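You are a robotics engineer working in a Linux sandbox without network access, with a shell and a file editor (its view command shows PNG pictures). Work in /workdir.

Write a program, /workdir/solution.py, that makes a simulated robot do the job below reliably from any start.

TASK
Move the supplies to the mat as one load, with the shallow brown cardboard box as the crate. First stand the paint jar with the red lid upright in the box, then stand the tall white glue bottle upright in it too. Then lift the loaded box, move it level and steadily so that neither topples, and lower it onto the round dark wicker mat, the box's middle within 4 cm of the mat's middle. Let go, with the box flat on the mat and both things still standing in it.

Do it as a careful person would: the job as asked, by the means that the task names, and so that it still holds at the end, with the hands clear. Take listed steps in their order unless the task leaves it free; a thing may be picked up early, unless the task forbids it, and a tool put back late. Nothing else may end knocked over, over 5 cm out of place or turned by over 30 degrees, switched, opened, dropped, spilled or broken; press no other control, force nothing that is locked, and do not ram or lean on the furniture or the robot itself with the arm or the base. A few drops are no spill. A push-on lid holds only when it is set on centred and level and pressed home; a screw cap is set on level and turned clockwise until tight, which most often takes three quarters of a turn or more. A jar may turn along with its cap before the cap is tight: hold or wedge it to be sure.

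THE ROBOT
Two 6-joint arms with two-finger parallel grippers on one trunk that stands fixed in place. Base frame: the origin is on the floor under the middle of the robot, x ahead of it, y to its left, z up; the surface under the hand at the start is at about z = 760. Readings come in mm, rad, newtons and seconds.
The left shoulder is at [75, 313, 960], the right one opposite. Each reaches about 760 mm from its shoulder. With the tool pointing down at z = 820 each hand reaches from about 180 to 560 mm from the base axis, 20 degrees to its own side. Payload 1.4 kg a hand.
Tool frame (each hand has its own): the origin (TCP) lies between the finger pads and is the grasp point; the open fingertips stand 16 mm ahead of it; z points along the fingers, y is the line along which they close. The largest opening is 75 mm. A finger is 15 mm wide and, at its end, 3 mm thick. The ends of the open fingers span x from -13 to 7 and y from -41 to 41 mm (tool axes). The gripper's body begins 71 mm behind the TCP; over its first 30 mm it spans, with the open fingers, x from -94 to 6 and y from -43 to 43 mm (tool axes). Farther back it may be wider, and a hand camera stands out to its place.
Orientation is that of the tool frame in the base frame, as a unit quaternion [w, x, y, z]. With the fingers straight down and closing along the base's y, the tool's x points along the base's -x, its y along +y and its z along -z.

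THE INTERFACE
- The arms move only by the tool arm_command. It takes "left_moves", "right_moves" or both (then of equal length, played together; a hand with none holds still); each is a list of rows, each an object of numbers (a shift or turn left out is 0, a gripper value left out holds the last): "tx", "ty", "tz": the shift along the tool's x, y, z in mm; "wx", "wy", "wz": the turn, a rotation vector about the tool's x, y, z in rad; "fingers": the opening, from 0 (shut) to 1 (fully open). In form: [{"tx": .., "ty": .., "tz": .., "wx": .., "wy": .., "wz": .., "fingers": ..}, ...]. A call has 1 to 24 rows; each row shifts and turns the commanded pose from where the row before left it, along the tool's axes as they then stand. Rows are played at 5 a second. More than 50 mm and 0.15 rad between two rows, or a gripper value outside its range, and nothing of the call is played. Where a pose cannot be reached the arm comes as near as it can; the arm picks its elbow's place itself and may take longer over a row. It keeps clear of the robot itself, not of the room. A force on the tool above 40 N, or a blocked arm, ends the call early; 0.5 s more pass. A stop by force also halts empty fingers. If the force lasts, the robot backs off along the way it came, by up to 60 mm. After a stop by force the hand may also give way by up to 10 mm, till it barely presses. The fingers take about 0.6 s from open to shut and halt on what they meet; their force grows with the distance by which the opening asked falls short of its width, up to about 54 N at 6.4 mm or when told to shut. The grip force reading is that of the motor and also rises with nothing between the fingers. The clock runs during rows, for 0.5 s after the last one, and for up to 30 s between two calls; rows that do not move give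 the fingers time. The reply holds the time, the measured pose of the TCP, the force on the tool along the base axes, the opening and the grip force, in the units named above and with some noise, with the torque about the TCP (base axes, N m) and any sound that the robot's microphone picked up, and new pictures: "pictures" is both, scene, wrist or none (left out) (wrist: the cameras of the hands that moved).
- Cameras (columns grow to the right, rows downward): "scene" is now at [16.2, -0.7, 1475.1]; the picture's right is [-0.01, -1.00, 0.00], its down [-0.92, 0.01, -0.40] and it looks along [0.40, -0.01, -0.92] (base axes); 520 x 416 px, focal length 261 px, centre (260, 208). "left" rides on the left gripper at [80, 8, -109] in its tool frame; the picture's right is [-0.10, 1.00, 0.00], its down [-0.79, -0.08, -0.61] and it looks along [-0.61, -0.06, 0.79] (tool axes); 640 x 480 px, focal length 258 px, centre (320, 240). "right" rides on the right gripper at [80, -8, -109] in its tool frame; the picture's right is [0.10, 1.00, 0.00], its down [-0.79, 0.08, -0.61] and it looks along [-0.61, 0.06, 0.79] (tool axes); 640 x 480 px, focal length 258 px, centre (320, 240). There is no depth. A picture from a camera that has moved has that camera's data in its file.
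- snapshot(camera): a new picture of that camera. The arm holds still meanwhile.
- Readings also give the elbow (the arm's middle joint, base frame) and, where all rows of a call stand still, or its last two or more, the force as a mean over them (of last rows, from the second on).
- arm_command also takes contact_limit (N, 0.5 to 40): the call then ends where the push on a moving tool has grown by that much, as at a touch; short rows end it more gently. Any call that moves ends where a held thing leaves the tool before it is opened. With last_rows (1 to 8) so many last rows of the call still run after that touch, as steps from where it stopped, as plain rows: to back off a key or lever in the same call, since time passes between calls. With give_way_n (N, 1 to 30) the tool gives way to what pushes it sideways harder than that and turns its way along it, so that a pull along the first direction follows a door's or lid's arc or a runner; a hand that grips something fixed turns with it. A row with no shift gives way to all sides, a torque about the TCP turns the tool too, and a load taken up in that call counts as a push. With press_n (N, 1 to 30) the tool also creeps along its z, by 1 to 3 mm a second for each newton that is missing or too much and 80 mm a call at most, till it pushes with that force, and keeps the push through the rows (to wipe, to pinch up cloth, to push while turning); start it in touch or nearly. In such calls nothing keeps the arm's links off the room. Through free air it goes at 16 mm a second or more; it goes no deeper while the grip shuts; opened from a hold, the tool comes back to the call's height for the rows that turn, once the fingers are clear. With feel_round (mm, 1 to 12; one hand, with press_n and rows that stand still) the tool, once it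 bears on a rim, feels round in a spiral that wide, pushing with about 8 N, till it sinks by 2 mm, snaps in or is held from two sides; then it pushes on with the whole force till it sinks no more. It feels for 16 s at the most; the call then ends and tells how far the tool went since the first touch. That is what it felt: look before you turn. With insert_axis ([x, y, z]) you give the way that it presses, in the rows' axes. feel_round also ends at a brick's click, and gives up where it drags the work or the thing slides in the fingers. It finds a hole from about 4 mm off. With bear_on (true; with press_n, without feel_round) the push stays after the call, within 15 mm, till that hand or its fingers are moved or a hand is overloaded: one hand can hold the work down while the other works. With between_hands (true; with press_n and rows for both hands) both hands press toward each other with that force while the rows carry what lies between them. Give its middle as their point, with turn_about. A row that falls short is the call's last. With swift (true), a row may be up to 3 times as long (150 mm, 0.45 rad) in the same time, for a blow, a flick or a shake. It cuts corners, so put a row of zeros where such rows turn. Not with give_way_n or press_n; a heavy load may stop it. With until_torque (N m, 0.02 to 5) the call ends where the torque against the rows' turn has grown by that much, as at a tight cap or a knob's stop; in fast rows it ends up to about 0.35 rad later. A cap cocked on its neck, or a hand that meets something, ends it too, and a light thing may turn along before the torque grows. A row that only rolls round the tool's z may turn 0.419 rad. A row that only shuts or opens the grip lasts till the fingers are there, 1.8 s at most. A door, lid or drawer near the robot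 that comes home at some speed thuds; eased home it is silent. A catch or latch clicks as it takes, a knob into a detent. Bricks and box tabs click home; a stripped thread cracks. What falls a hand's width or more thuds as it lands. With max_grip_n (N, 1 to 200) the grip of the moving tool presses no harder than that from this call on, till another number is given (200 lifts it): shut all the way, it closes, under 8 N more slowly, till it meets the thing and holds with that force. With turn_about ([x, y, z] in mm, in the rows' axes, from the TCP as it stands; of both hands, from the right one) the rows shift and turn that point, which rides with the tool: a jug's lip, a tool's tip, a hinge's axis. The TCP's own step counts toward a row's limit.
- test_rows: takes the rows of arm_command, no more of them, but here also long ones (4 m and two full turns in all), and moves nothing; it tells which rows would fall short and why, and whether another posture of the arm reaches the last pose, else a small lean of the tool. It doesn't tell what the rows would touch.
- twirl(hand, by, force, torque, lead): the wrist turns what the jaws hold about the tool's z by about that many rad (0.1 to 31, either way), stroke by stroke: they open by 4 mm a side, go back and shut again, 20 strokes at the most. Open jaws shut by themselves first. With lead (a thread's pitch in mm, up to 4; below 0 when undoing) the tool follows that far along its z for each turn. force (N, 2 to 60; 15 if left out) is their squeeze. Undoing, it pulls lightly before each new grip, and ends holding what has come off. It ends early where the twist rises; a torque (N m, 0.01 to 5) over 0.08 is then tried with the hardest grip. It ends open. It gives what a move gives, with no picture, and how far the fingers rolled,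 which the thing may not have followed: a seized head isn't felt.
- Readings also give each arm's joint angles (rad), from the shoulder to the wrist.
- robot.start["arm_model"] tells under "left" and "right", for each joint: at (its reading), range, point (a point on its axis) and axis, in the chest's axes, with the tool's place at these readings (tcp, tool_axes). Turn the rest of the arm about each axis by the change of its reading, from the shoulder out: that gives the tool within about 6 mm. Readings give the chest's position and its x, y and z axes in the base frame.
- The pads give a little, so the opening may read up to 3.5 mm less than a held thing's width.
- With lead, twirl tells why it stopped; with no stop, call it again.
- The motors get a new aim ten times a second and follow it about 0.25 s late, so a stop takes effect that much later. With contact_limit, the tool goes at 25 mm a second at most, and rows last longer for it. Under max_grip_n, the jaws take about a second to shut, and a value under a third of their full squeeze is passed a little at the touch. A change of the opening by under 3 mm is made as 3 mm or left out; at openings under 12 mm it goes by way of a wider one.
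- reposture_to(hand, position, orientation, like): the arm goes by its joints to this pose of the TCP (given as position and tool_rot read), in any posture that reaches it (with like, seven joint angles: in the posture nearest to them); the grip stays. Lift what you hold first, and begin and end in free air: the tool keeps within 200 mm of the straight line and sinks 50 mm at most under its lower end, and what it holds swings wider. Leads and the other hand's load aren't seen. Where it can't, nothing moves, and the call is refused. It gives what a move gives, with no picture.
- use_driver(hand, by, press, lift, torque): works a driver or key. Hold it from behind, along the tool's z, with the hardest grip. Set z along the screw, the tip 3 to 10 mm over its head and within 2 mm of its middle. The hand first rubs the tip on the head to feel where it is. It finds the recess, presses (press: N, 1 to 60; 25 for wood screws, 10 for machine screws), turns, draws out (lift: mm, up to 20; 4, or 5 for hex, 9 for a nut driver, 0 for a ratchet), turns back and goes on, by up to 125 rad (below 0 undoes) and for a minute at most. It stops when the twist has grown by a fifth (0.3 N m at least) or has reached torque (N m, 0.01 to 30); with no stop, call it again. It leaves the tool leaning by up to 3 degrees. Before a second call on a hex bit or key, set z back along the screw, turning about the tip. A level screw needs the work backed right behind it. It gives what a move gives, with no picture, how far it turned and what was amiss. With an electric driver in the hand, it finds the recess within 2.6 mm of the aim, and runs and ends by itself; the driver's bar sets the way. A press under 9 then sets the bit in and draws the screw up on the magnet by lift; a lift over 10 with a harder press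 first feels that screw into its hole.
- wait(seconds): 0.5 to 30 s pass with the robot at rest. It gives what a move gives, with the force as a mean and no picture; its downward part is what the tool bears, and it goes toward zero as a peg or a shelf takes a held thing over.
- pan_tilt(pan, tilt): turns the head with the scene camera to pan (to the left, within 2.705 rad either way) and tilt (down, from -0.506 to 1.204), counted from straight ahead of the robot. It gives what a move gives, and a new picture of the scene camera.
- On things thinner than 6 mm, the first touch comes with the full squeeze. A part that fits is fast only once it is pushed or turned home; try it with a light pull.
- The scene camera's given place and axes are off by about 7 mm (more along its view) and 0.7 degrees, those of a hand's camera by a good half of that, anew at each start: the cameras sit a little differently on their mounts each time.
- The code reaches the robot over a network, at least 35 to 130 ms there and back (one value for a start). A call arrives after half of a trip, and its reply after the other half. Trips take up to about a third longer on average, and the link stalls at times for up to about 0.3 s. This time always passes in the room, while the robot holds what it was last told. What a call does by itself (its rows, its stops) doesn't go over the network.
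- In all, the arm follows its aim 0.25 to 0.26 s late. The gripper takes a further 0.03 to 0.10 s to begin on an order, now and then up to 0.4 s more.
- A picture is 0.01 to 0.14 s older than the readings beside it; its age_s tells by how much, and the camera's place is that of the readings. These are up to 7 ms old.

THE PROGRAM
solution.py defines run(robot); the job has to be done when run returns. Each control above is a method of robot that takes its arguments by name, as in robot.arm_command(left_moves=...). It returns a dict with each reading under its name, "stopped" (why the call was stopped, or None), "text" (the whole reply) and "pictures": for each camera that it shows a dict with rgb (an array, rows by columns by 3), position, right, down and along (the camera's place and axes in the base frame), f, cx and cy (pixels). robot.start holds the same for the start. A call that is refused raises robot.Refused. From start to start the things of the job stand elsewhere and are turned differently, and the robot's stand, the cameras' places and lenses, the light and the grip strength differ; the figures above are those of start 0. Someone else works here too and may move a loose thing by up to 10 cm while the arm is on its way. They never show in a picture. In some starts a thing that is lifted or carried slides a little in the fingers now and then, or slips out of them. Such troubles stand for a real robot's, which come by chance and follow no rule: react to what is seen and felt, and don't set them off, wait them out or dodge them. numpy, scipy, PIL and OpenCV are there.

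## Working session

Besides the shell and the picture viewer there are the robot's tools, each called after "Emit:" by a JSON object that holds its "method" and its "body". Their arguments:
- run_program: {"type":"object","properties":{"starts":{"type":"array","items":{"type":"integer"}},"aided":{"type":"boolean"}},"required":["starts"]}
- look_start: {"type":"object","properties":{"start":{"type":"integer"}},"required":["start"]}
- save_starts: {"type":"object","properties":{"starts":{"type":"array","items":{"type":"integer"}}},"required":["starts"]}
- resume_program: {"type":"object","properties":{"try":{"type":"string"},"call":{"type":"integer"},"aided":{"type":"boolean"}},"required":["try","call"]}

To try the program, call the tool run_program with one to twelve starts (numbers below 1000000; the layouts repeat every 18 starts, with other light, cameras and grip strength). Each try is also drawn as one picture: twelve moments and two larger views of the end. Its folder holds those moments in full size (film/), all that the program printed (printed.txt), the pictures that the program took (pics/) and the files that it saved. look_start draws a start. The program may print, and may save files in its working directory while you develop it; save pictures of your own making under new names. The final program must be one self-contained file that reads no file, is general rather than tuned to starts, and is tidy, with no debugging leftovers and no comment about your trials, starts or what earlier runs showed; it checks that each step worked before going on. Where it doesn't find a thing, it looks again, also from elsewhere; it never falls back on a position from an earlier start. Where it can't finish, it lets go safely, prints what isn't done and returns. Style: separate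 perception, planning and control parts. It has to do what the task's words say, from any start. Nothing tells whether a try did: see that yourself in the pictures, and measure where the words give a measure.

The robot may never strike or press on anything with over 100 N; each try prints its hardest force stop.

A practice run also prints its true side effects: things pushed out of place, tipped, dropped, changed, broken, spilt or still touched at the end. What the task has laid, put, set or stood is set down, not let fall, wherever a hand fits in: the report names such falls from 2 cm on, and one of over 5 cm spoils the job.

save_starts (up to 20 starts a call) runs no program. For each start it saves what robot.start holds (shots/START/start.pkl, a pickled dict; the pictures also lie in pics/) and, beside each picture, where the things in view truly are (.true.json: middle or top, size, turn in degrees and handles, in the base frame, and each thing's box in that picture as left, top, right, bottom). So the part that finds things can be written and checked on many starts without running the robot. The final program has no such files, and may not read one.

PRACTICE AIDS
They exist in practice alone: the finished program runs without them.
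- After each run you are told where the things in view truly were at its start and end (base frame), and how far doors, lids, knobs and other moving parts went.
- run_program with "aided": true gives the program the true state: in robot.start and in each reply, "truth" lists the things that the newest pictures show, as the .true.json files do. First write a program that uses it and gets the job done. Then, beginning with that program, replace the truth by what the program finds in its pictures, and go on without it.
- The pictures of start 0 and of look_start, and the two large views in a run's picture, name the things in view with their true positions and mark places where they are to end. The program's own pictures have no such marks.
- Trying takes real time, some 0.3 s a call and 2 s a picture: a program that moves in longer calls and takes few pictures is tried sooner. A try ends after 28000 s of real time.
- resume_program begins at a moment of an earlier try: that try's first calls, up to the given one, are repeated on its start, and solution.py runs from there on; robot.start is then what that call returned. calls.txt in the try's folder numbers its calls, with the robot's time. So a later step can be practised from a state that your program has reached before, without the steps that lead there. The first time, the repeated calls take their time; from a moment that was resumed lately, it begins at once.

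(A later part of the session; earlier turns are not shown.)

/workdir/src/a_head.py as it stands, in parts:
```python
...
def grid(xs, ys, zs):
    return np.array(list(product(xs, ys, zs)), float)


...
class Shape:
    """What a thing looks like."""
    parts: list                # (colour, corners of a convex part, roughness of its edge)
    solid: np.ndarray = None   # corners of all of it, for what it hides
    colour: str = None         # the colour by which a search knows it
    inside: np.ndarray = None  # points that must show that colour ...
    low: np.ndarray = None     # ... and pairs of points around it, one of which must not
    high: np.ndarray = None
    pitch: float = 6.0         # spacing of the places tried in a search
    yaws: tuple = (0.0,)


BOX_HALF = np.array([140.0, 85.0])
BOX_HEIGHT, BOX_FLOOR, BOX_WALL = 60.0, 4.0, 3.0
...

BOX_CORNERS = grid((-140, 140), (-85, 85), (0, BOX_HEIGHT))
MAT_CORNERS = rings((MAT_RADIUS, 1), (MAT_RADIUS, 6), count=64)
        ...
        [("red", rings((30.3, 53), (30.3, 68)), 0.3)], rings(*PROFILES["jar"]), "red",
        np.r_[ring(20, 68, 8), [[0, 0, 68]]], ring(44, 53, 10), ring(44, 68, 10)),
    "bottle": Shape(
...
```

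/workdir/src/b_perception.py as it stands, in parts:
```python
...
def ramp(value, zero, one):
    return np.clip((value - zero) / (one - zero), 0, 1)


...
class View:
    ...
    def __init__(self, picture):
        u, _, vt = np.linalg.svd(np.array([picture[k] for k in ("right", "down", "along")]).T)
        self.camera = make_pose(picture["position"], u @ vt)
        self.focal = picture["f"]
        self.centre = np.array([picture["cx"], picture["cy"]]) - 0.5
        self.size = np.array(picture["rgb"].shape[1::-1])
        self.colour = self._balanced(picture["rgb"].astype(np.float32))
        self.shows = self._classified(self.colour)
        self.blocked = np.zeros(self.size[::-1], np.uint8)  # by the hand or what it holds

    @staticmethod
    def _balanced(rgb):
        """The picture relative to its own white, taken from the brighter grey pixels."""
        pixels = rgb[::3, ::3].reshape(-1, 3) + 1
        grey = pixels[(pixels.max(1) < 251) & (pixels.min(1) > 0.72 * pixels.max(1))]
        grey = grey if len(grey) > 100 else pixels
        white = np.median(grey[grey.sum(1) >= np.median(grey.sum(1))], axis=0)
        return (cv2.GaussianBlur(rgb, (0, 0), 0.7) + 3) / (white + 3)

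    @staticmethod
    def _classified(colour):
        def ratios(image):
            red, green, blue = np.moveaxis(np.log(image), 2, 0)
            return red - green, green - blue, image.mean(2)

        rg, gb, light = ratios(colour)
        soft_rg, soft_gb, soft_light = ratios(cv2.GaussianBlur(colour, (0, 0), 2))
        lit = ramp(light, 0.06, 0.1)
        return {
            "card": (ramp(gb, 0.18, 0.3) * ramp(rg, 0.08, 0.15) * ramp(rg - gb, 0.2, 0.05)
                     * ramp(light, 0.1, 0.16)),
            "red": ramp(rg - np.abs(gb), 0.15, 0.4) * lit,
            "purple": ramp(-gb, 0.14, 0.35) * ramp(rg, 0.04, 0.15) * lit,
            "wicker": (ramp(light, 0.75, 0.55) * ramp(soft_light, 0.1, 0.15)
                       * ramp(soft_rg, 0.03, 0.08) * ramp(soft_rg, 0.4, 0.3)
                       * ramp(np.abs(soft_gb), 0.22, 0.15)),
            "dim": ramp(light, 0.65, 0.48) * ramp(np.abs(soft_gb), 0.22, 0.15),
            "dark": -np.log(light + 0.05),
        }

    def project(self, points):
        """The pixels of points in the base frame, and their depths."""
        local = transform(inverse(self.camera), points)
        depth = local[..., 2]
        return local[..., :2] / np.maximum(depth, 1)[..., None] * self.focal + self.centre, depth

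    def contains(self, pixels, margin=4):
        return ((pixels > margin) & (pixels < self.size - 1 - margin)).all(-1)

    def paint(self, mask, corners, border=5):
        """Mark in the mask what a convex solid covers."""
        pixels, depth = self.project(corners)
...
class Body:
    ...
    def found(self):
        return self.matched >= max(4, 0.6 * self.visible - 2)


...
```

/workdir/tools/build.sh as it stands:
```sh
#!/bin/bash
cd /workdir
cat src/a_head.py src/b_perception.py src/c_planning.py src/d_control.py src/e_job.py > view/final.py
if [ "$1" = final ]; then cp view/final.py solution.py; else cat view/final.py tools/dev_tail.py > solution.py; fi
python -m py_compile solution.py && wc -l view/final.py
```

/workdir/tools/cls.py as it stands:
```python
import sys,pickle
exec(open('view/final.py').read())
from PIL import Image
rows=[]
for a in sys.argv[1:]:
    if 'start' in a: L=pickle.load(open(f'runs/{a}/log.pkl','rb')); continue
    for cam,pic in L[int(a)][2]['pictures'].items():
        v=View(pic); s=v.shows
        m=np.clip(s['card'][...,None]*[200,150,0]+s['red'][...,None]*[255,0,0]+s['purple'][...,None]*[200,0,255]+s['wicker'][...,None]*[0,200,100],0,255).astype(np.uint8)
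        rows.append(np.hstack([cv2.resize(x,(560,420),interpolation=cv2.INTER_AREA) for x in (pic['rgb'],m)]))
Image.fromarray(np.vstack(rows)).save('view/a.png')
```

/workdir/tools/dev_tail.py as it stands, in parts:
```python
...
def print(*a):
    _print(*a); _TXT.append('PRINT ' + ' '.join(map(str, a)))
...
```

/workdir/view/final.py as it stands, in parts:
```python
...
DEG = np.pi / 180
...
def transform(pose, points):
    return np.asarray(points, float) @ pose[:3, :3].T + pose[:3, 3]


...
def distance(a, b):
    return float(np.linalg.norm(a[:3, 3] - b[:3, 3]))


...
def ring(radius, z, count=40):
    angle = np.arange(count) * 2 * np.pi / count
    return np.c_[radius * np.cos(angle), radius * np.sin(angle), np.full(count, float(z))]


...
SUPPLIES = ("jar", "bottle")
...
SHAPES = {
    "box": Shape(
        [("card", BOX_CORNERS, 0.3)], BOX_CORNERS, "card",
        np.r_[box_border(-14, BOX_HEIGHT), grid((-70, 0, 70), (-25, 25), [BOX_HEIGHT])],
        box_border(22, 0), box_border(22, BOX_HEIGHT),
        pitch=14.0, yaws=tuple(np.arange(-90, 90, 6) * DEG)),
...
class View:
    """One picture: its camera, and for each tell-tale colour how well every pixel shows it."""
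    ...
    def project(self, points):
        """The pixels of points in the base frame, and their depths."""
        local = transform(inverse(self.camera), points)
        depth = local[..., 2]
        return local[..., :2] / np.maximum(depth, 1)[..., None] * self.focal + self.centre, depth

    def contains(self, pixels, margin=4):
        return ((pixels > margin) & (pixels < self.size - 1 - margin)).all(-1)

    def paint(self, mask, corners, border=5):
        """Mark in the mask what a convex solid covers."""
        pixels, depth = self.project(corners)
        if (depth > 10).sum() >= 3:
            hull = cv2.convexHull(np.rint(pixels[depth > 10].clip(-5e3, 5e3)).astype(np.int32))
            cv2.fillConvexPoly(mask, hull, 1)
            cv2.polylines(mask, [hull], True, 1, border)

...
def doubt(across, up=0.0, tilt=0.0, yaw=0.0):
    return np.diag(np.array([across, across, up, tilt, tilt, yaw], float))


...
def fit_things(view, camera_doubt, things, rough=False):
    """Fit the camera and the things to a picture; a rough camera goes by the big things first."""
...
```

```bash
cd /workdir && cat > view/matcol.py <<'EOF'
import pickle
exec(open('view/final.py').read())
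np.set_printoptions(precision=2,suppress=True,linewidth=200)
bank=pickle.load(open('view/bank.pkl','rb'))
def bal(rgb):
    pixels = rgb[::3, ::3].reshape(-1, 3) + 1
    grey = pixels[pixels.min(1) > 0.72 * pixels.max(1)]
    level=np.percentile(grey.mean(1),75)
    g=grey[grey.max(1)<251]
    tint=np.median(g[g.sum(1)>=np.median(g.sum(1))],axis=0)
    return tint*level/tint.mean()
from collections import defaultdict
R=defaultdict(list); th={}; last=None
for b in bank:
    if b['run']!=last: th={}; last=b['run']
    th.update(b['info']['bodies'])
    if 'mat' not in th: continue
    rgb=b['pic']['rgb'].astype(np.float32); w=bal(rgb)
    v=View.__new__(View); v.camera=b['info']['camera']; v.focal=b['pic']['f']; v.centre=np.array([b['pic']['cx'],b['pic']['cy']])-.5; v.size=np.array(rgb.shape[1::-1])
    hid=np.unpackbits(b['info']['gripper'])[:rgb.shape[0]*rgb.shape[1]].reshape(rgb.shape[:2]).copy()
    for n in ('box','jar','bottle'):
        if n in th: v.paint(hid,transform(th[n],SHAPES[n].solid),15)
    soft=(cv2.GaussianBlur(rgb,(0,0),2)+3)/(w+3)
    def get(r):
        px,d=v.project(transform(th['mat'],ring(r,5,60))); ok=v.contains(px)&(d>10)
        px=px[ok].astype(int); px=px[hid[px[:,1],px[:,0]]==0]
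        return soft[px[:,1],px[:,0]]
    a=get(175); o=get(215)
    if len(a)>10 and len(o)>10:
        R[b['run'],b['cam']].append((a,o,w))
for k,l in R.items():
    a=np.vstack([x[0] for x in l]); o=np.vstack([x[1] for x in l]); la=np.log(a)
    print(k[0][4:],k[1][0],np.mean([x[2] for x in l]).round(),'mat light',np.percentile(a.mean(1),[5,50,95]),'rg',np.percentile(la[:,0]-la[:,1],[5,95]),'gb',np.percentile(la[:,1]-la[:,2],[5,95]),'out',np.percentile(o.mean(1),[10,25,50]))
EOF
python view/matcol.py
```

```text
start2 s 189.0 mat light [0.28 0.34 0.42] rg [0.08 0.16] gb [0.01 0.05] out [0.62 1.05 1.13]
start2 l 207.0 mat light [0.29 0.38 0.52] rg [0.04 0.16] gb [-0.02  0.04] out [1.03 1.09 1.15]
start2 r 167.0 mat light [0.18 0.33 0.48] rg [0.08 0.2 ] gb [-0.    0.06] out [0.87 0.99 1.18]
start0 s 186.0 mat light [0.23 0.31 0.37] rg [0.11 0.19] gb [0.02 0.08] out [0.73 1.03 1.1 ]
start0 l 189.0 mat light [0.25 0.35 0.52] rg [0.04 0.17] gb [-0.02  0.06] out [0.96 1.03 1.09]
start0 r 192.0 mat light [0.19 0.34 0.46] rg [0.07 0.21] gb [0.01 0.08] out [0.86 0.99 1.06]
start1 s 192.0 mat light [0.29 0.33 0.41] rg [0.1  0.17] gb [0.   0.04] out [0.66 1.08 1.16]
start1 l 206.0 mat light [0.3  0.37 0.51] rg [0.04 0.16] gb [-0.03  0.03] out [0.95 1.06 1.12]
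start1 r 181.0 mat light [0.2  0.34 0.49] rg [0.07 0.19] gb [-0.    0.06] out [0.83 0.97 1.15]
start3 s 207.0 mat light [0.27 0.32 0.4 ] rg [0.1  0.18] gb [0.02 0.06] out [0.61 0.99 1.05]
start3 l 182.0 mat light [0.26 0.35 0.48] rg [0.04 0.17] gb [-0.02  0.05] out [1.   1.07 1.12]
start3 r 177.0 mat light [0.2  0.34 0.48] rg [0.07 0.19] gb [0.   0.07] out [0.88 1.   1.19]
start4 s 202.0 mat light [0.26 0.33 0.39] rg [0.09 0.17] gb [0.01 0.05] out [0.69 1.07 1.15]
start4 l 178.0 mat light [0.3  0.42 0.57] rg [0.03 0.16] gb [-0.02  0.04] out [0.96 1.05 1.14]
start4 r 173.0 mat light [0.19 0.34 0.48] rg [0.08 0.2 ] gb [-0.    0.07] out [0.86 0.99 1.17]
start5 s 196.0 mat light [0.28 0.35 0.4 ] rg [0.1  0.17] gb [0.01 0.04] out [0.69 1.09 1.19]
start5 l 200.0 mat light [0.31 0.4  0.53] rg [0.05 0.16] gb [-0.01  0.05] out [1.   1.11 1.15]
start5 r 184.0 mat light [0.19 0.33 0.47] rg [0.08 0.2 ] gb [0.   0.07] out [0.82 0.94 1.14]
start6 s 209.0 mat light [0.28 0.36 0.44] rg [0.08 0.17] gb [0.02 0.06] out [0.69 1.05 1.14]
start6 l 193.0 mat light [0.28 0.4  0.56] rg [0.02 0.15] gb [-0.02  0.05] out [0.97 1.06 1.12]
start6 r 182.0 mat light [0.22 0.34 0.52] rg [0.07 0.2 ] gb [-0.    0.06] out [0.87 1.02 1.18]
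start10 s 203.0 mat light [0.31 0.33 0.4 ] rg [0.09 0.15] gb [0.   0.03] out [0.8  1.12 1.18]
start10 l 208.0 mat light [0.29 0.38 0.53] rg [0.04 0.18] gb [-0.01  0.06] out [0.96 1.1  1.15]
start11 s 175.0 mat light [0.29 0.33 0.4 ] rg [0.09 0.18] gb [0.   0.04] out [0.69 1.09 1.16]
start11 l 206.0 mat light [0.29 0.36 0.5 ] rg [0.03 0.16] gb [-0.02  0.05] out [1.03 1.09 1.13]
start11 r 166.0 mat light [0.19 0.34 0.49] rg [0.07 0.19] gb [-0.    0.06] out [1.   1.08 1.17]
start12 s 171.0 mat light [0.29 0.33 0.38] rg [0.12 0.18] gb [0.02 0.05] out [0.67 1.09 1.19]
start12 l 256.0 mat light [0.43 0.56 0.71] rg [0.02 0.12] gb [-0.05  0.03] out [0.81 0.88 0.94]
start13 s 168.0 mat light [0.28 0.34 0.43] rg [0.09 0.17] gb [0.01 0.06] out [0.68 1.09 1.17]
start13 l 201.0 mat light [0.3  0.4  0.56] rg [0.04 0.15] gb [-0.03  0.04] out [0.9  1.05 1.11]
start13 r 172.0 mat light [0.18 0.33 0.47] rg [0.08 0.2 ] gb [0.   0.07] out [0.84 0.96 1.15]
start14 s 188.0 mat light [0.27 0.33 0.39] rg [0.09 0.17] gb [0.01 0.05] out [0.69 1.03 1.13]
start14 l 186.0 mat light [0.28 0.37 0.54] rg [0.04 0.16] gb [-0.01  0.05] out [1.03 1.11 1.15]
start14 r 170.0 mat light [0.2  0.33 0.49] rg [0.08 0.21] gb [0.01 0.08] out [0.85 0.98 1.12]
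start15 s 187.0 mat light [0.24 0.3  0.36] rg [0.1  0.18] gb [0.01 0.06] out [0.63 1.04 1.14]
start15 l 196.0 mat light [0.28 0.38 0.55] rg [0.05 0.17] gb [-0.    0.05] out [0.8  1.07 1.15]
start15 r 164.0 mat light [0.21 0.34 0.5 ] rg [0.08 0.2 ] gb [-0.    0.07] out [0.88 1.01 1.2 ]
start16 s 198.0 mat light [0.25 0.3  0.35] rg [0.1  0.17] gb [0.01 0.05] out [0.65 1.   1.07]
start16 l 200.0 mat light [0.3  0.38 0.52] rg [0.03 0.16] gb [-0.02  0.04] out [1.08 1.15 1.18]
start16 r 186.0 mat light [0.19 0.33 0.46] rg [0.08 0.2 ] gb [0.   0.07] out [0.85 0.97 1.15]
start17 s 189.0 mat light [0.29 0.34 0.43] rg [0.09 0.17] gb [0.   0.04] out [0.64 1.06 1.15]
start17 l 182.0 mat light [0.3  0.4  0.54] rg [0.03 0.16] gb [-0.05  0.03] out [1.15 1.21 1.24]
start17 r 157.0 mat light [0.21 0.35 0.53] rg [0.08 0.2 ] gb [-0.01  0.06] out [0.9  1.02 1.22]
start19 s 189.0 mat light [0.29 0.35 0.41] rg [0.1  0.18] gb [0.01 0.05] out [0.67 1.1  1.18]
start19 l 200.0 mat light [0.29 0.37 0.5 ] rg [0.04 0.15] gb [-0.04  0.04] out [0.97 1.04 1.07]
start19 r 186.0 mat light [0.22 0.37 0.53] rg [0.07 0.19] gb [-0.01  0.06] out [0.89 1.02 1.19]
start7 s 196.0 mat light [0.28 0.33 0.39] rg [0.11 0.17] gb [0.02 0.05] out [0.7  1.08 1.16]
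start7 l 182.0 mat light [0.28 0.35 0.49] rg [0.06 0.18] gb [-0.    0.06] out [1.02 1.09 1.13]
start7 r 166.0 mat light [0.17 0.32 0.47] rg [0.08 0.2 ] gb [0.01 0.09] out [0.82 0.94 1.12]
start8 s 198.0 mat light [0.26 0.29 0.33] rg [0.14 0.2 ] gb [0.04 0.07] out [0.65 0.97 1.07]
start8 l 182.0 mat light [0.25 0.37 0.52] rg [0.05 0.19] gb [0.   0.07] out [0.56 1.04 1.09]
start8 r 171.0 mat light [0.19 0.33 0.47] rg [0.08 0.21] gb [0.01 0.08] out [0.86 0.98 1.17]
start9 s 203.0 mat light [0.24 0.3  0.35] rg [0.12 0.19] gb [0.03 0.07] out [0.6  1.01 1.07]
start9 l 197.0 mat light [0.27 0.37 0.49] rg [0.05 0.16] gb [-0.01  0.05] out [1.01 1.06 1.11]
start9 r 164.0 mat light [0.19 0.34 0.47] rg [0.08 0.22] gb [0.   0.08] out [0.92 1.05 1.16]
```

```bash
cd /workdir && cat > tools/t_cls.py <<'EOF'
"""t_cls.py gain [step]: refit logged pictures at another exposure; share of outline matched"""
import pickle,sys
exec(open('view/final.py').read())
np.set_printoptions(precision=2,suppress=True,linewidth=200)
bank=pickle.load(open('view/bank.pkl','rb'))
from collections import defaultdict
step=int(sys.argv[2]) if len(sys.argv)>2 else 3
for gain in map(float,sys.argv[1].split(',')):
  R=defaultdict(list); th={}; last=None; bad=[]
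  for k,b in enumerate(bank):
    if b['run']!=last: th={}; last=b['run']
    th.update(b['info']['bodies'])
    special=b['run']=='008_start12' and b['cam']=='left'
    if (k%step and not special) or (special and gain>1) : continue
    pic=dict(b['pic']); pic['rgb']=np.clip(pic['rgb']*gain,0,255).astype(np.uint8)
    v=View(pic); v.camera=b['info']['camera']; cam=v.camera
    v.blocked=np.unpackbits(b['info']['gripper'])[:v.blocked.size].reshape(v.blocked.shape).copy()
    B=fit_things(v,doubt(2,2,.3*DEG,.3*DEG),th)
    for n,body in B.items():
        if body.visible>=(8 if n in SUPPLIES else 30):
            R[('X' if special else b['cam'][0]),n].append((body.matched/body.visible,body.found,distance(body.pose,th[n])))
            if not body.found: bad.append('%s:%d %s %d/%d'%(b['run'][:3]+b['run'][9:].rjust(3,'_'),b['call'],n,body.matched,body.visible))
  print('gain',gain)
  for k in sorted(R):
    a=np.array(R[k],float); print('  ',*k,len(a),'share',np.percentile(a[:,0],[0,5,25,50]),'lost',int((a[:,1]==0).sum()),'shift',np.percentile(a[:,2],[50,95,100]))
  print('  ',len(bad),bad[:14])
EOF
tools/build.sh; time python tools/t_cls.py 1,1.35 4
```

```text
1093 view/final.py
gain 1.0
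   X bottle 10 share [0.21 0.56 1.   1.  ] lost 1 shift [1.54 1.77 1.79]
   X box 34 share [0.42 0.69 0.77 0.83] lost 1 shift [ 0.19  0.96 15.35]
   X jar 34 share [0.26 0.57 0.63 0.95] lost 2 shift [0.1  0.76 2.39]
   X mat 17 share [0.   0.   0.   0.04] lost 17 shift [2.21 4.1  4.93]
   l bottle 52 share [0.55 0.8  0.96 1.  ] lost 0 shift [0.16 0.77 1.91]
   l box 92 share [0.38 0.59 0.94 0.96] lost 4 shift [0.15 1.21 4.27]
   l jar 57 share [0.55 0.78 0.98 1.  ] lost 1 shift [0.12 0.69 1.17]
   l mat 51 share [0.84 0.87 0.95 0.99] lost 0 shift [0.6  1.89 4.74]
   r bottle 23 share [0.56 0.62 0.7  0.75] lost 0 shift [0.26 1.28 1.41]
   r box 45 share [0.77 0.84 0.93 0.96] lost 0 shift [0.23 0.69 0.97]
   r jar 44 share [0.94 0.94 0.97 0.99] lost 0 shift [0.25 0.91 2.08]
   r mat 59 share [0.89 0.95 0.98 0.99] lost 0 shift [0.22 4.05 4.72]
   s bottle 23 share [0.75 0.75 0.82 0.9 ] lost 0 shift [0.68 1.44 1.57]
   s box 24 share [0.76 0.92 0.96 0.98] lost 0 shift [0.23 0.56 0.75]
   s jar 24 share [0.88 0.93 0.99 1.  ] lost 0 shift [0.28 0.81 0.83]
   s mat 24 share [0.96 0.98 1.   1.  ] lost 0 shift [0.26 1.04 1.09]
   26 ['008_11:13 box 37/97', '008_12:8 mat 4/93', '008_12:8 box 52/125', '008_12:8 jar 11/42', '008_12:8 bottle 6/29', '008_12:13 mat 15/96', '008_12:20 mat 8/81', '008_12:22 mat 0/35', '008_12:24 mat 3/32', '008_12:37 mat 18/112', '008_12:39 mat 0/52', '008_12:45 jar 42/77', '008_12:52 mat 4/105', '008_12:54 mat 0/50']
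gain 1.35
   l bottle 52 share [0.55 0.77 0.96 1.  ] lost 0 shift [0.33 0.89 1.9 ]
   l box 92 share [0.39 0.59 0.94 0.96] lost 5 shift [0.3  1.17 4.23]
   l jar 57 share [0.55 0.76 0.98 1.  ] lost 1 shift [0.24 0.64 0.85]
   l mat 51 share [0.4  0.5  0.66 0.84] lost 3 shift [0.88 2.04 2.48]
   r bottle 23 share [0.62 0.62 0.68 0.74] lost 0 shift [0.35 1.55 1.83]
   r box 45 share [0.74 0.8  0.89 0.94] lost 0 shift [0.22 0.65 0.81]
   r jar 44 share [0.93 0.94 0.97 0.99] lost 0 shift [0.24 0.99 1.97]
   r mat 59 share [0.47 0.72 0.93 0.97] lost 2 shift [0.43 3.7  3.89]
   s bottle 24 share [0.67 0.75 0.82 0.91] lost 0 shift [0.6  1.35 1.65]
   s box 24 share [0.75 0.82 0.97 0.98] lost 0 shift [0.37 0.96 0.98]
   s jar 24 share [0.88 0.93 0.99 1.  ] lost 0 shift [0.41 0.95 1.03]
   s mat 24 share [0.91 0.97 1.   1.  ] lost 0 shift [0.53 1.17 1.43]
   11 ['006__2:14 mat 12/30', '007__6:119 mat 30/64', '008_10:131 mat 17/40', '008_11:13 box 38/97', '008_16:14 box 50/94', '008_16:48 mat 18/41', '008_17:19 box 21/41', '008_17:28 box 31/63', '008_19:74 mat 65/123', '008__7:20 box 44/83', '008__8:53 jar 41/74']
real	0m17.827s
user	0m17.149s
sys	0m0.820s
```

```bash
cd /workdir && python tools/show.py 008_start11 13 008_start16 14 008_start17 19 28 008_start7 20 008_start8 53; for a in "11 13" "16 14" "17 19" "17 28" "7 20"; do set -- $a; grep -E "^ *$2 +see" runs/008_start$1/trace.txt | cut -c1-250; done
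```

```text
 13       see* mat 0/16; jar 71/71 [-3. -4.  0.] FIRST {'mat': (0, 3), 'box': (37, 96), 'jar': (71, 71), 'bottle': (0, 0)}
 14       see* jar 74/74 [10.  3.  0.]; bottle 25/33 [13.  7.  0.] FIRST {'mat': (0, 0), 'box': (50, 93), 'jar': (74, 74), 'bottle': (26, 32)}
 19       see box 24/39 [-4.  6.  0.]; jar 72/72 [-1.  6.  0.]
 28       see*  FIRST {'mat': (0, 0), 'box': (31, 63), 'bottle': (0, 0)}
 20       see* bottle 32/33 [6. 0. 0.] FIRST {'mat': (0, 0), 'box': (46, 84), 'bottle': (31, 33)}
```

View /workdir/view/a.png

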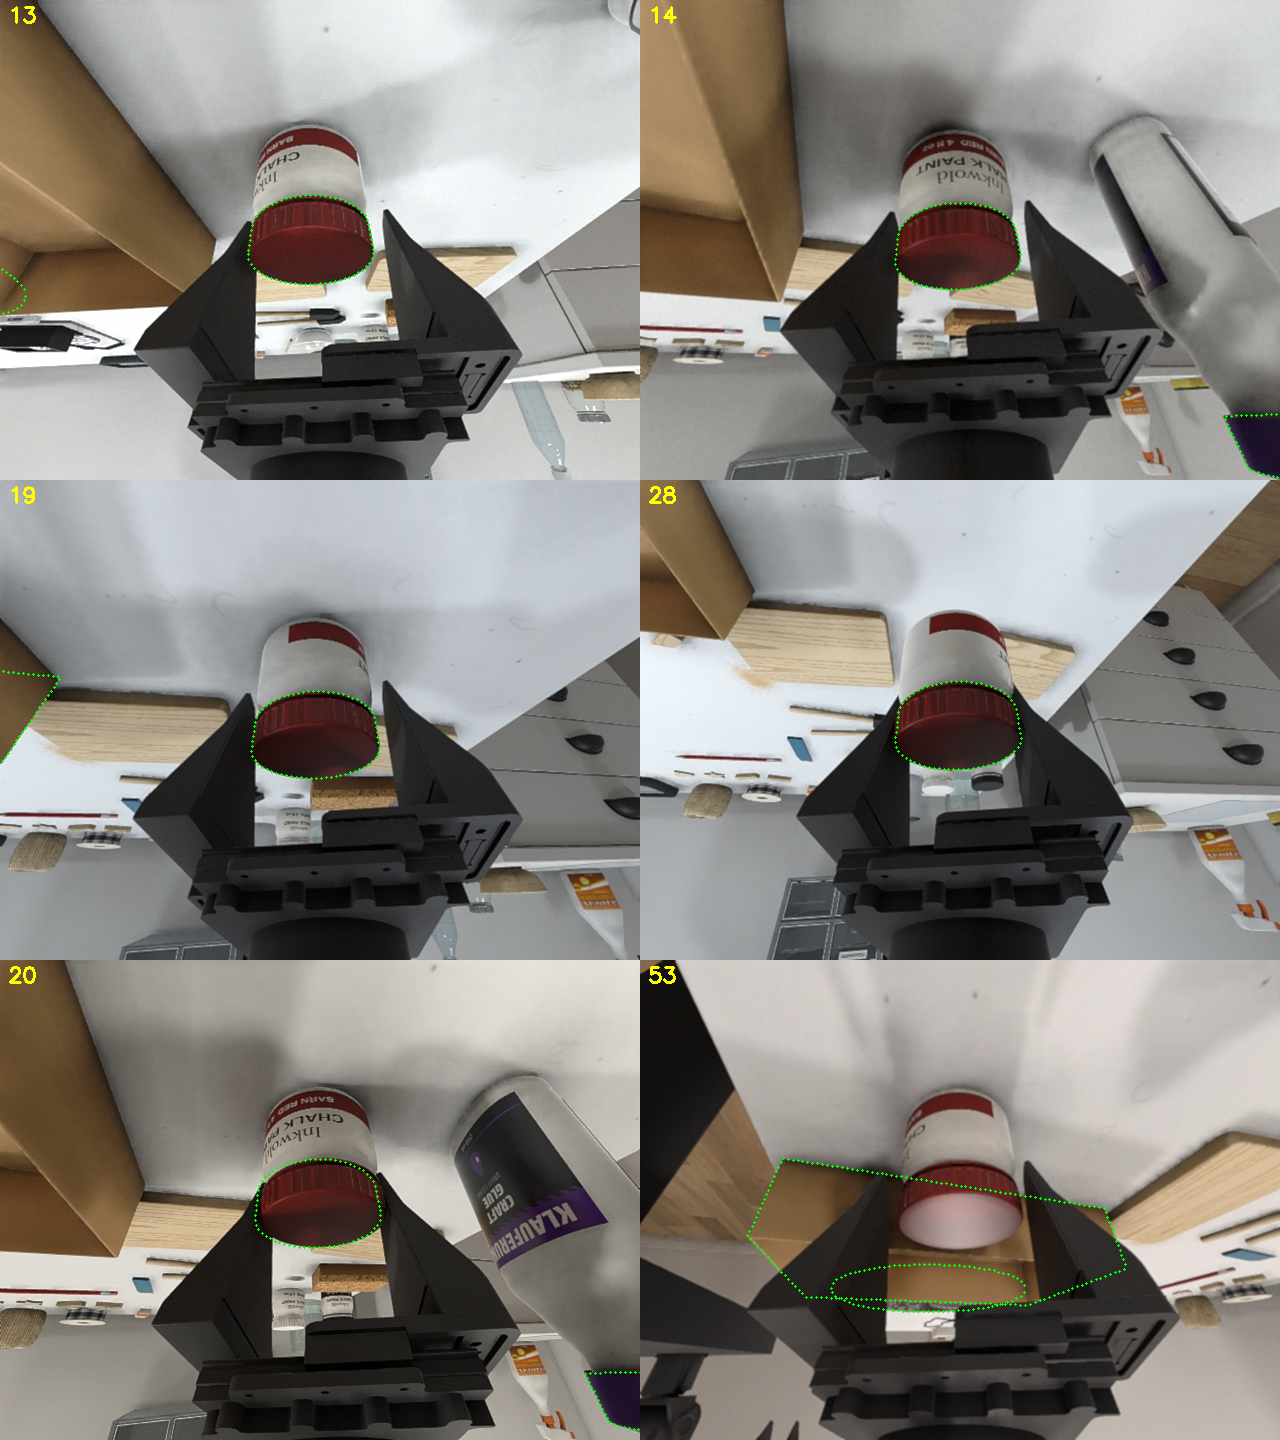

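```bash
cd /workdir && python tools/cls.py 008_start11 13 008_start16 14 008_start17 28; python - <<'EOF'
import pickle
exec(open('view/final.py').read())
np.set_printoptions(precision=2,suppress=True,linewidth=200)
L=pickle.load(open('runs/008_start11/log.pkl','rb'))
pic=L[13][2]['pictures']['left']; v=View(pic)
for x in range(120,156,2): 
    c=v.colour[130,x]; l=np.log(c); print(x,pic['rgb'][130,x],round(c.mean(),2),round(l[0]-l[1],2),round(l[1]-l[2],2),v.shows['card'][130,x].round(2))
EOF
```

```text
120 [99 78 53] 0.37 0.25 0.37 1.0
122 [97 76 50] 0.35 0.25 0.38 1.0
124 [91 69 47] 0.33 0.27 0.37 1.0
126 [87 68 45] 0.32 0.26 0.38 1.0
128 [79 61 42] 0.29 0.26 0.36 1.0
130 [70 54 37] 0.27 0.25 0.33 1.0
132 [68 58 45] 0.31 0.16 0.19 0.08
134 [122 121 118] 0.51 0.03 0.03 0.0
136 [125 126 128] 0.6 0.0 -0.01 0.0
138 [131 134 134] 0.62 -0.0 -0.0 0.0
140 [135 138 137] 0.64 -0.0 0.0 0.0
142 [138 139 139] 0.65 0.0 0.0 0.0
144 [141 143 143] 0.67 0.0 -0.0 0.0
146 [142 143 142] 0.67 0.01 0.0 0.0
148 [142 144 143] 0.67 0.01 -0.0 0.0
150 [145 144 144] 0.68 0.01 -0.0 0.0
152 [148 149 149] 0.7 0.01 -0.0 0.0
154 [151 153 152] 0.71 0.0 -0.0 0.0
```

View /workdir/view/a.png

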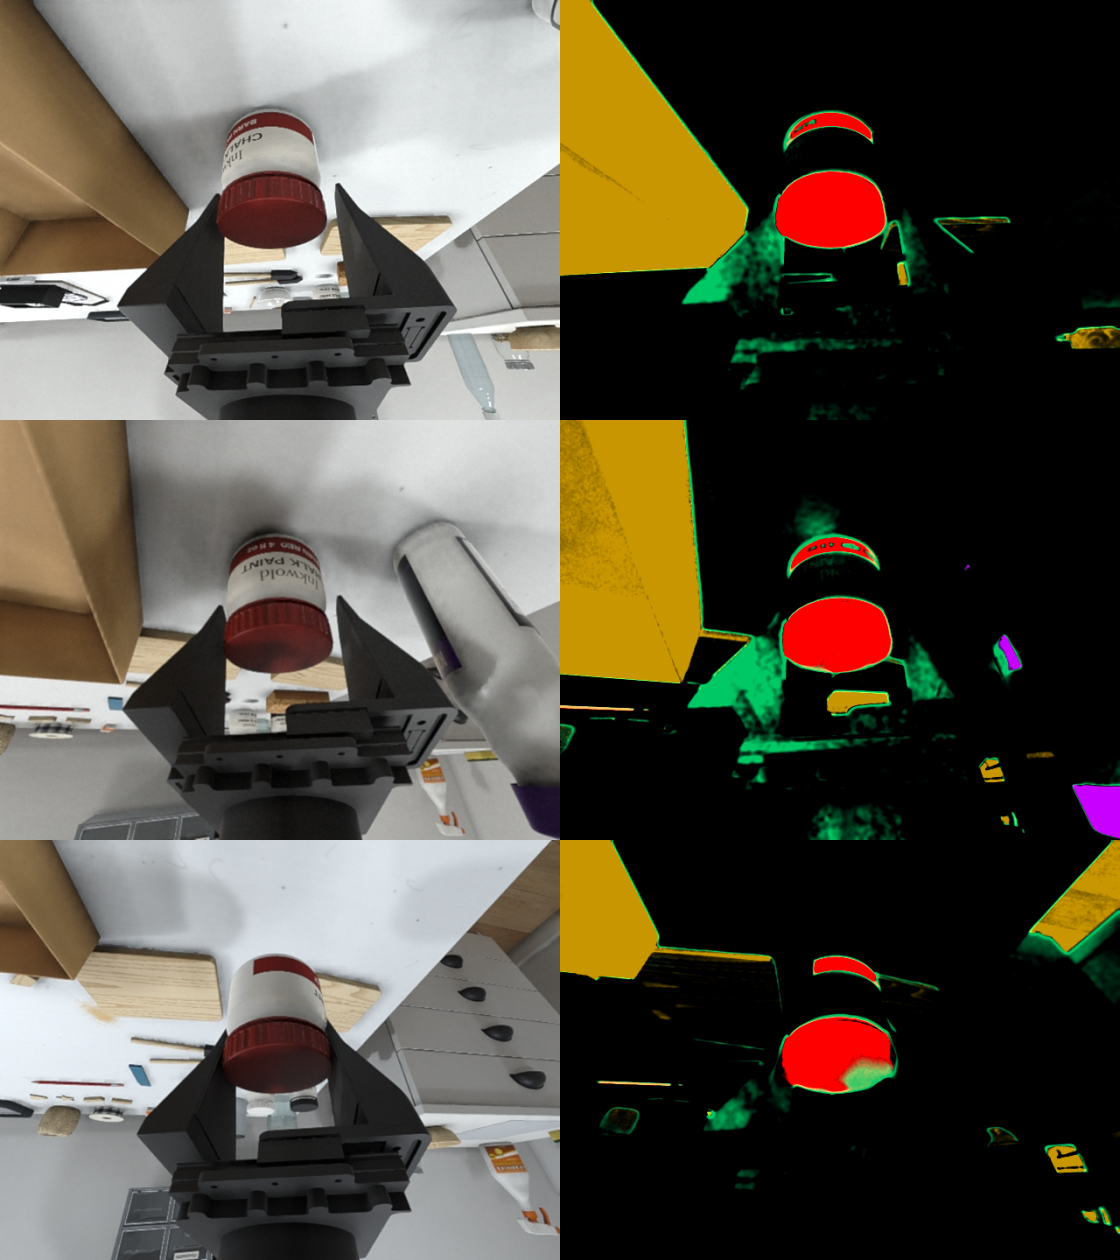

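```bash
cd /workdir && python - <<'EOF'
import re
def sub(path, old, new):
    s=open(path).read(); assert s.count(old)==1,(path,old,s.count(old)); open(path,'w').write(s.replace(old,new))
sub('src/a_head.py','BOX_CORNERS = grid((-140, 140), (-85, 85), (0, BOX_HEIGHT))','BOX_CORNERS = grid(np.linspace(-140, 140, 8), np.linspace(-85, 85, 5), (0, BOX_HEIGHT))')
sub('src/a_head.py','''    yaws: tuple = (0.0,)
''','''    yaws: tuple = (0.0,)
    share: float = 0.6         # of its outline that has to show; glare may wash out the rest
''')
sub('src/a_head.py','ring(44, 53, 10), ring(44, 68, 10)),','ring(44, 53, 10), ring(44, 68, 10), share=0.4),')
sub('src/b_perception.py','0.6 * self.visible - 2','self.shape.share * self.visible - 2')
sub('src/b_perception.py','''        self.colour = self._balanced(picture["rgb"].astype(np.float32))
        self.shows = self._classified(self.colour)
''','''        rgb = cv2.GaussianBlur(picture["rgb"].astype(np.float32), (0, 0), 0.7)
        self.colour = (rgb + 3) / (self._white(rgb) + 3)
        self.shows = self._classified(self.colour, burnt=ramp(rgb[..., 0], 240, 250))
''')
s=open('src/b_perception.py').read()
a=s.index('    @staticmethod\n    def _balanced'); b=s.index('    def project')
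s=s[:a]+'''    @staticmethod
    def _white(rgb):
        """The picture's own white, taken from the brighter grey pixels."""
        pixels = rgb[::3, ::3].reshape(-1, 3) + 1
        grey = pixels[pixels.min(1) > 0.72 * pixels.max(1)]
        tinted = grey[grey.max(1) < 251]
        if len(tinted) < 100:
            return np.percentile(pixels, 75, axis=0).astype(np.float32)
        tint = np.median(tinted[tinted.sum(1) >= np.median(tinted.sum(1))], axis=0)
        return tint / tint.mean() * np.percentile(grey.mean(1), 75)

    @staticmethod
    def _classified(colour, burnt):
        def ratios(image):
            red, green, blue = np.moveaxis(np.log(image), 2, 0)
            return red - green, green - blue, image.mean(2)

        rg, gb, light = ratios(colour)
        soft_rg, soft_gb, soft_light = ratios(cv2.GaussianBlur(colour, (0, 0), 2))
        matt = cv2.morphologyEx(light, cv2.MORPH_OPEN, np.ones((5, 5)))  # without highlights
        lit = ramp(light, 0.06, 0.1)
        dim = ramp(matt, 0.68, 0.5) * ramp(np.abs(soft_gb), 0.22, 0.15)
        return {
            "card": (ramp(gb, 0.18, 0.3) * np.maximum(ramp(rg, 0.08, 0.15), burnt)
                     * ramp(rg - gb, 0.2, 0.05) * ramp(light, 0.1, 0.16)),
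            "red": ramp(rg - np.abs(gb), 0.15, 0.4) * lit,
            "purple": ramp(-gb, 0.14, 0.35) * ramp(rg, 0.04, 0.15) * lit,
            "wicker": (dim * ramp(soft_light, 0.1, 0.15)
                       * ramp(soft_rg, 0.02, 0.07) * ramp(soft_rg, 0.4, 0.3)),
            "dim": dim,
            "dark": -np.log(light + 0.05),
        }

'''+s[b:]
open('src/b_perception.py','w').write(s)
EOF
tools/build.sh; time python tools/t_cls.py 1,1.35,1.6,0.65 4
```

```text
1098 view/final.py
gain 1.0
   X bottle 10 share [0.17 0.54 1.   1.  ] lost 1 shift [1.5  2.36 2.76]
   X box 34 share [0.3  0.75 0.87 0.91] lost 1 shift [0.43 2.31 4.15]
   X jar 34 share [0.29 0.56 0.62 0.95] lost 1 shift [0.34 1.26 3.23]
   X mat 17 share [0.34 0.45 0.83 0.9 ] lost 3 shift [4.18 5.84 5.88]
   l bottle 52 share [0.55 0.8  0.95 1.  ] lost 0 shift [0.17 0.77 2.26]
   l box 92 share [0.61 0.8  0.95 0.97] lost 0 shift [0.16 1.61 4.84]
   l jar 57 share [0.55 0.79 0.98 1.  ] lost 0 shift [0.13 0.63 1.24]
   l mat 51 share [0.85 0.92 0.97 1.  ] lost 0 shift [0.61 1.8  5.12]
   r bottle 23 share [0.56 0.63 0.69 0.75] lost 0 shift [0.22 1.34 1.41]
   r box 46 share [0.25 0.77 0.9  0.95] lost 1 shift [0.34 2.59 5.51]
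   r jar 44 share [0.93 0.94 0.97 0.99] lost 0 shift [0.31 1.29 2.  ]
   r mat 59 share [0.89 0.95 0.98 1.  ] lost 0 shift [0.48 4.21 4.9 ]
   s bottle 24 share [0.75 0.75 0.82 0.9 ] lost 0 shift [0.55 1.44 1.6 ]
   s box 24 share [0.76 0.92 0.96 0.97] lost 0 shift [0.23 0.56 0.73]
   s jar 24 share [0.88 0.93 0.99 1.  ] lost 0 shift [0.31 0.76 0.82]
   s mat 24 share [0.86 0.87 0.89 0.92] lost 0 shift [0.28 0.8  1.15]
   7 ['008_11:81 box 21/85', '008_12:8 box 39/131', '008_12:8 jar 12/42', '008_12:8 bottle 5/29', '008_12:22 mat 17/36', '008_12:24 mat 11/32', '008_12:138 mat 20/39']
gain 1.35
   l bottle 52 share [0.55 0.77 0.95 1.  ] lost 0 shift [0.29 0.94 2.22]
   l box 92 share [0.62 0.82 0.94 0.96] lost 0 shift [0.3  1.72 4.93]
   l jar 57 share [0.55 0.76 0.98 1.  ] lost 0 shift [0.24 0.72 1.2 ]
   l mat 51 share [0.81 0.88 0.97 1.  ] lost 0 shift [0.86 2.4  5.68]
   r bottle 23 share [0.44 0.61 0.69 0.74] lost 0 shift [0.38 1.52 1.8 ]
   r box 46 share [0.24 0.76 0.85 0.93] lost 1 shift [0.32 2.65 5.45]
   r jar 44 share [0.9  0.93 0.97 0.99] lost 0 shift [0.33 1.4  1.97]
   r mat 59 share [0.89 0.95 0.97 1.  ] lost 0 shift [0.43 4.15 4.99]
   s bottle 23 share [0.67 0.75 0.82 0.91] lost 0 shift [0.65 1.33 1.62]
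   s box 24 share [0.76 0.93 0.97 0.98] lost 0 shift [0.46 0.93 0.95]
   s jar 24 share [0.88 0.93 1.   1.  ] lost 0 shift [0.5  0.94 1.  ]
   s mat 24 share [0.86 0.88 0.9  0.92] lost 0 shift [0.46 1.02 1.07]
   1 ['008_11:81 box 20/84']
gain 1.6
   l bottle 52 share [0.55 0.75 0.95 1.  ] lost 0 shift [0.48 1.57 2.27]
   l box 92 share [0.73 0.82 0.94 0.97] lost 0 shift [0.4  1.78 4.95]
   l jar 57 share [0.5  0.58 0.97 1.  ] lost 0 shift [0.33 1.02 1.61]
   l mat 51 share [0.63 0.75 0.92 0.98] lost 0 shift [1.16 2.64 5.01]
   r bottle 23 share [0.44 0.62 0.68 0.74] lost 0 shift [0.65 1.51 2.26]
   r box 46 share [0.24 0.66 0.85 0.9 ] lost 2 shift [0.31 2.55 5.49]
   r jar 44 share [0.92 0.93 0.97 0.99] lost 0 shift [0.35 1.47 2.03]
   r mat 59 share [0.89 0.95 0.97 0.99] lost 0 shift [0.45 3.87 4.64]
   s bottle 24 share [0.67 0.75 0.82 0.95] lost 0 shift [0.73 1.32 1.59]
   s box 24 share [0.72 0.77 0.96 0.97] lost 0 shift [0.6  1.36 1.56]
   s jar 24 share [0.88 0.92 1.   1.  ] lost 0 shift [0.62 1.33 1.38]
   s mat 24 share [0.89 0.91 0.94 0.99] lost 0 shift [0.86 1.81 1.89]
   2 ['008_11:81 box 20/84', '008_13:81 box 58/106']
gain 0.65
   X bottle 10 share [0.21 0.56 1.   1.  ] lost 1 shift [1.65 2.75 2.79]
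   X box 34 share [0.6  0.74 0.79 0.88] lost 0 shift [ 0.47  1.69 16.49]
   X jar 34 share [0.33 0.57 0.61 0.96] lost 1 shift [0.24 1.22 4.81]
   X mat 17 share [0.38 0.45 0.81 0.9 ] lost 3 shift [3.51 5.86 6.09]
   l bottle 52 share [0.55 0.8  0.95 1.  ] lost 0 shift [0.17 0.8  2.28]
   l box 92 share [0.61 0.8  0.94 0.97] lost 0 shift [0.15 1.63 4.78]
   l jar 57 share [0.55 0.79 0.98 1.  ] lost 0 shift [0.14 0.59 1.24]
   l mat 51 share [0.85 0.92 0.98 1.  ] lost 0 shift [0.58 1.8  5.13]
   r bottle 23 share [0.56 0.63 0.69 0.75] lost 0 shift [0.21 1.38 1.41]
   r box 46 share [0.24 0.79 0.9  0.95] lost 1 shift [0.32 2.6  5.51]
   r jar 44 share [0.94 0.95 0.98 0.99] lost 0 shift [0.31 1.47 1.98]
   r mat 59 share [0.89 0.96 0.98 1.  ] lost 0 shift [0.46 4.23 4.89]
   s bottle 23 share [0.75 0.75 0.82 0.9 ] lost 0 shift [0.66 1.42 1.58]
   s box 24 share [0.75 0.92 0.96 0.98] lost 0 shift [0.21 0.6  0.74]
   s jar 24 share [0.88 0.93 0.99 1.  ] lost 0 shift [0.31 0.78 0.8 ]
   s mat 24 share [0.86 0.87 0.89 0.92] lost 0 shift [0.28 0.79 1.1 ]
   6 ['008_11:81 box 20/85', '008_12:8 jar 14/42', '008_12:8 bottle 6/29', '008_12:22 mat 17/36', '008_12:24 mat 12/32', '008_12:138 mat 19/39']
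real	0m36.630s
user	0m35.931s
sys	0m0.833s
```

```bash
cd /workdir && python tools/show.py 008_start11 81 008_start13 81; grep -E "^ *(7[6-9]|8[0-4]) " runs/008_start11/trace.txt | cut -c1-220
```

```text
 76       see mat 129/130 [-4.  2.  0.]; box 106/110 [-2. -2.  0.]; jar 89/93 [-3. -5.  0.]; bottle 0/3
 77 138.4 r grip (0, 200) w 2.2/53 jar [288. 123.] y-72 t0 z764 | bottle [399. 146.] y136 t0 z764 | box [353. 128.] y0 t0 z760
 78       see mat 151/152 [-4.  1.  0.]
 79 142.2 r bring     to [351.  53. 805.] err [-0.1  0.6 -2.6] [0.1 0.4 0. ] w 2.4/53 b1 box [354. 131.] y-1 t1 z761
 80 143.8 r bring     to [351.  53. 825.] err [ 0.4  0.8 -4.5] [0.1 0.  0. ] w 2.4/53 b1 box [355. 132.] y-1 t1 z778
 81       see mat 153/155 [-3.  1.  0.]
 82 147.6 r bring     to [368. -13. 825.] err [1.2 1.8 1.2] [ 0.  -0.1 -0.1] w 2.4/53 b1 box [371.  69.] y-1 t5 z774
 83       see mat 103/105 [-3.  2.  0.]
 84 151.4 r bring     to [388. -79. 829.] err [-0.8  0.1  0.1] [ 0.1 -0.2 -0. ] w 2.4/53 b1 box [388.   4.] y0 t3 z785
```

View /workdir/view/a.png

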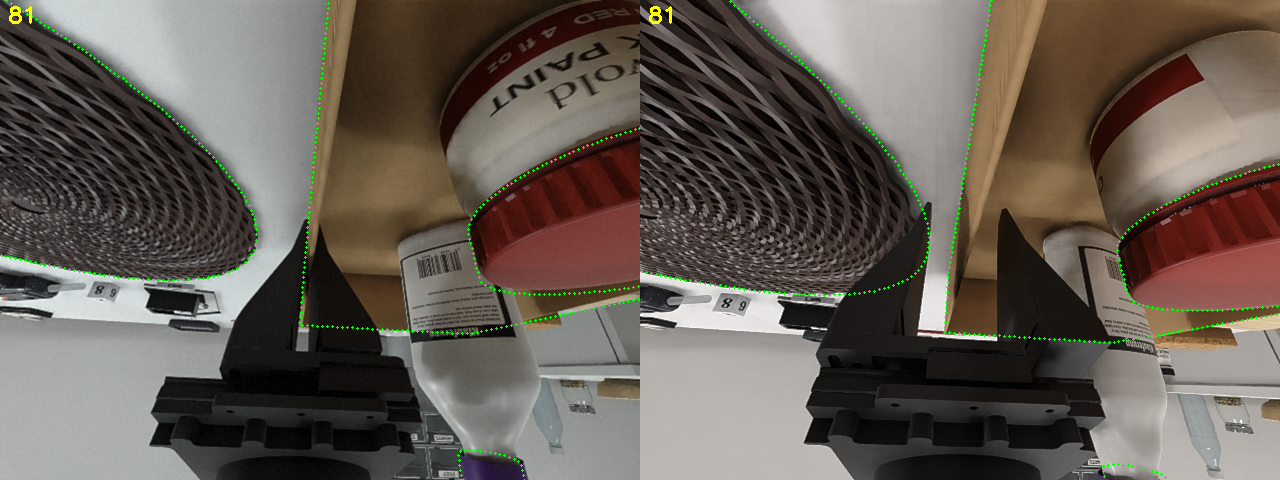

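```bash
cd /workdir && for d in runs/008_start*; do echo -n "${d:9} "; grep -E " r (bring|touch_down|open_up)" $d/trace.txt | grep -oE "t[0-9]+ z[0-9]+" | tr '\n' ',' ; echo; done; grep -A60 "r grip (0, 200)" runs/008_start11/trace.txt | cut -c1-200 | head -50
```

```text
start10 
start11 t1 z761,t1 z778,t5 z774,t3 z785,t3 z788,t3 z790,t5 z786,t3 z781,t0 z768,t0 z768,
start12 
start13 t1 z760,t3 z771,t2 z781,t3 z783,t3 z782,t3 z782,t4 z787,t3 z781,t3 z770,t0 z768,t0 z768,
start14 t2 z760,t2 z774,t2 z784,t2 z785,t2 z784,t3 z785,t2 z772,t0 z768,t0 z768,
start15 t1 z761,t1 z780,t1 z787,t1 z786,t1 z787,t2 z785,t1 z776,t0 z768,t0 z768,
start16 t1 z761,t2 z771,t2 z782,t1 z789,t1 z791,t2 z791,t1 z791,t1 z780,t0 z768,t0 z768,
start17 t1 z764,t1 z777,t1 z786,t0 z791,t0 z794,t1 z797,t0 z785,t0 z768,t0 z768,
start19 t1 z760,t1 z778,t2 z785,t1 z786,t1 z787,t2 z789,t1 z775,t0 z768,t0 z768,
start7 t1 z760,t2 z775,t2 z789,t2 z787,t2 z787,t3 z791,t2 z774,t0 z768,t0 z768,
start8 t1 z760,t2 z773,t2 z785,t3 z783,t2 z786,t2 z787,t3 z786,t3 z779,t0 z768,t0 z768,
start9 t1 z760,t2 z776,t2 z783,t1 z784,t1 z787,t1 z792,t1 z779,t0 z768,t0 z768,
 77 138.4 r grip (0, 200) w 2.2/53 jar [288. 123.] y-72 t0 z764 | bottle [399. 146.] y136 t0 z764 | box [353. 128.] y0 t0 z760
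          slide [ 0.5 -5.7  0. ] [ 0.1  0.4 -0.5]
 78       see mat 151/152 [-4.  1.  0.]
          held [-3. -1. -1.] lean [0.6 0.1]
            bias [-0.4 -5.2 -9.2] [-4.8 -1.   3.1]
 79 142.2 r bring     to [351.  53. 805.] err [-0.1  0.6 -2.6] [0.1 0.4 0. ] w 2.4/53 b1 box [354. 131.] y-1 t1 z761
 80 143.8 r bring     to [351.  53. 825.] err [ 0.4  0.8 -4.5] [0.1 0.  0. ] w 2.4/53 b1 box [355. 132.] y-1 t1 z778
          slide [ 2.2 -0.4  0.9] [ 0.4  1.3 -0.1]
 81       see mat 153/155 [-3.  1.  0.]
          held [-4. -0.  3.] lean [0.3 0.3]
            bias [ -1.9  -5.5 -10.1] [-5.2 -0.6  2.9]
 82 147.6 r bring     to [368. -13. 825.] err [1.2 1.8 1.2] [ 0.  -0.1 -0.1] w 2.4/53 b1 box [371.  69.] y-1 t5 z774
          slide [ 4.5 -0.6  2.6] [ 0.3 -1.9 -0.1]
 83       see mat 103/105 [-3.  2.  0.]
          held [-4. -4. -1.] lean [-1.9  0.1]
            bias [ -2.3  -6.6 -10.3] [-5.  -0.5  2.7]
 84 151.4 r bring     to [388. -79. 829.] err [-0.8  0.1  0.1] [ 0.1 -0.2 -0. ] w 2.4/53 b1 box [388.   4.] y0 t3 z785
          slide [-0.8  0.1 -0.6] [ 0.3 -0.7 -0.1]
 85       see mat 67/67 [-3.  2.  0.]
          held [-4. -4. -3.] lean [ 0.1 -0.2]
            bias [ -2.9  -6.3 -10.9] [-4.9 -0.2  2.7]
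 86 155.2 r bring     to [ 406. -145.  829.] err [ 0.1 -1.   0.3] [ 0.2  0.1 -0. ] w 2.4/53 b1 box [405. -62.] y0 t3 z788
          slide [-1.5  0.3 -1. ] [ 0.4 -1.3 -0.2]
 87       see mat 70/70 [-2.  1.  0.]
          held [-2. -5. -5.] lean [ 0.5 -0.4]
            bias [ -3.7  -5.7 -11.9] [-4.7  0.2  2.8]
 88 159.1 r bring     to [ 423. -211.  829.] err [-0.3  0.3  0.2] [ 0.1 -0.2  0.3] w 2.4/53 b1 box [ 421. -125.] y0 t3 z790
          slide [-1.4  0.2 -1. ] [ 0.4 -1.2 -0.2]
 89       see mat 74/78 [-2.  1.  0.]
          held [-3. -6. -6.] lean [ 0.2 -0.5]
            bias [ -4.9  -4.7 -12.9] [-4.3  0.6  2.9]
 90 162.9 r bring     to [ 441. -277.  829.] err [-1.3  0.4  1.9] [ 0.3 -0.2  0.3] w 2.4/52 b1 box [ 439. -189.] y0 t5 z786
          slide [ 0.2 -0.   0.2] [ 0.2 -2.6 -0.1]
 91       see mat 86/86 [-2. -1.  0.]
          held [-2. -7. -7.] lean [-2.7 -0.6]
            bias [ -5.1  -2.1 -13.2] [-3.8  0.6  3.1]
 92 165.1 r bring     to [ 441. -277.  817.] err [ 0.1 -0.6  1.7] [0.1 0.  0.2] w 2.4/53 b1 box [ 440. -193.] y-1 t3 z781
 93 168.1 r bring     to [ 441. -277.  805.] err [-9.6 -3.  -7.9] [-1.1  1.8 -0.4] w 2.2/53 b0 box [ 431. -197.] y-1 t0 z768
 94 169.4 r touch_down to [ 431. -280.  792.] err [-0.5 -0.2  4.9] [-0.1  0.1 -0.1] w 2.2/53 b0 box [ 431. -197.] y-1 t0 z768
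 96 171.8 r grip (38.0,) w 38.2/0 jar [ 366. -201.] y-73 t0 z772 | bottle [ 477. -180.] y135 t0 z772 | box [ 431. -197.] y-1 t0 z768
 97 173.8 r open_up   to [ 431. -281.  857.] err [-3.7 -0.1 -4.3] [-0.   0.8 -0. ] w 38.2/0 b0 
 98 176.0 r rise      to [ 428. -281. 1015.] err [0.5 0.4 2.7] [ 0.1 -0.3  0.1] w 38.2/0 b0 
 99 179.8 r survey    to [ 200. -580. 1015.] err [-1.  -0.9  1.6] [-0.1 -0.   0.4] w 38.2/0 b0 
100       see mat 60/61 [-2. -1.  0.]; box 54/57 [ 1. -2.  0.]; jar 14/14 [-0. -1.  0.]; bottle 9/9 [ 0. -0.  0.]
PRINT done
```

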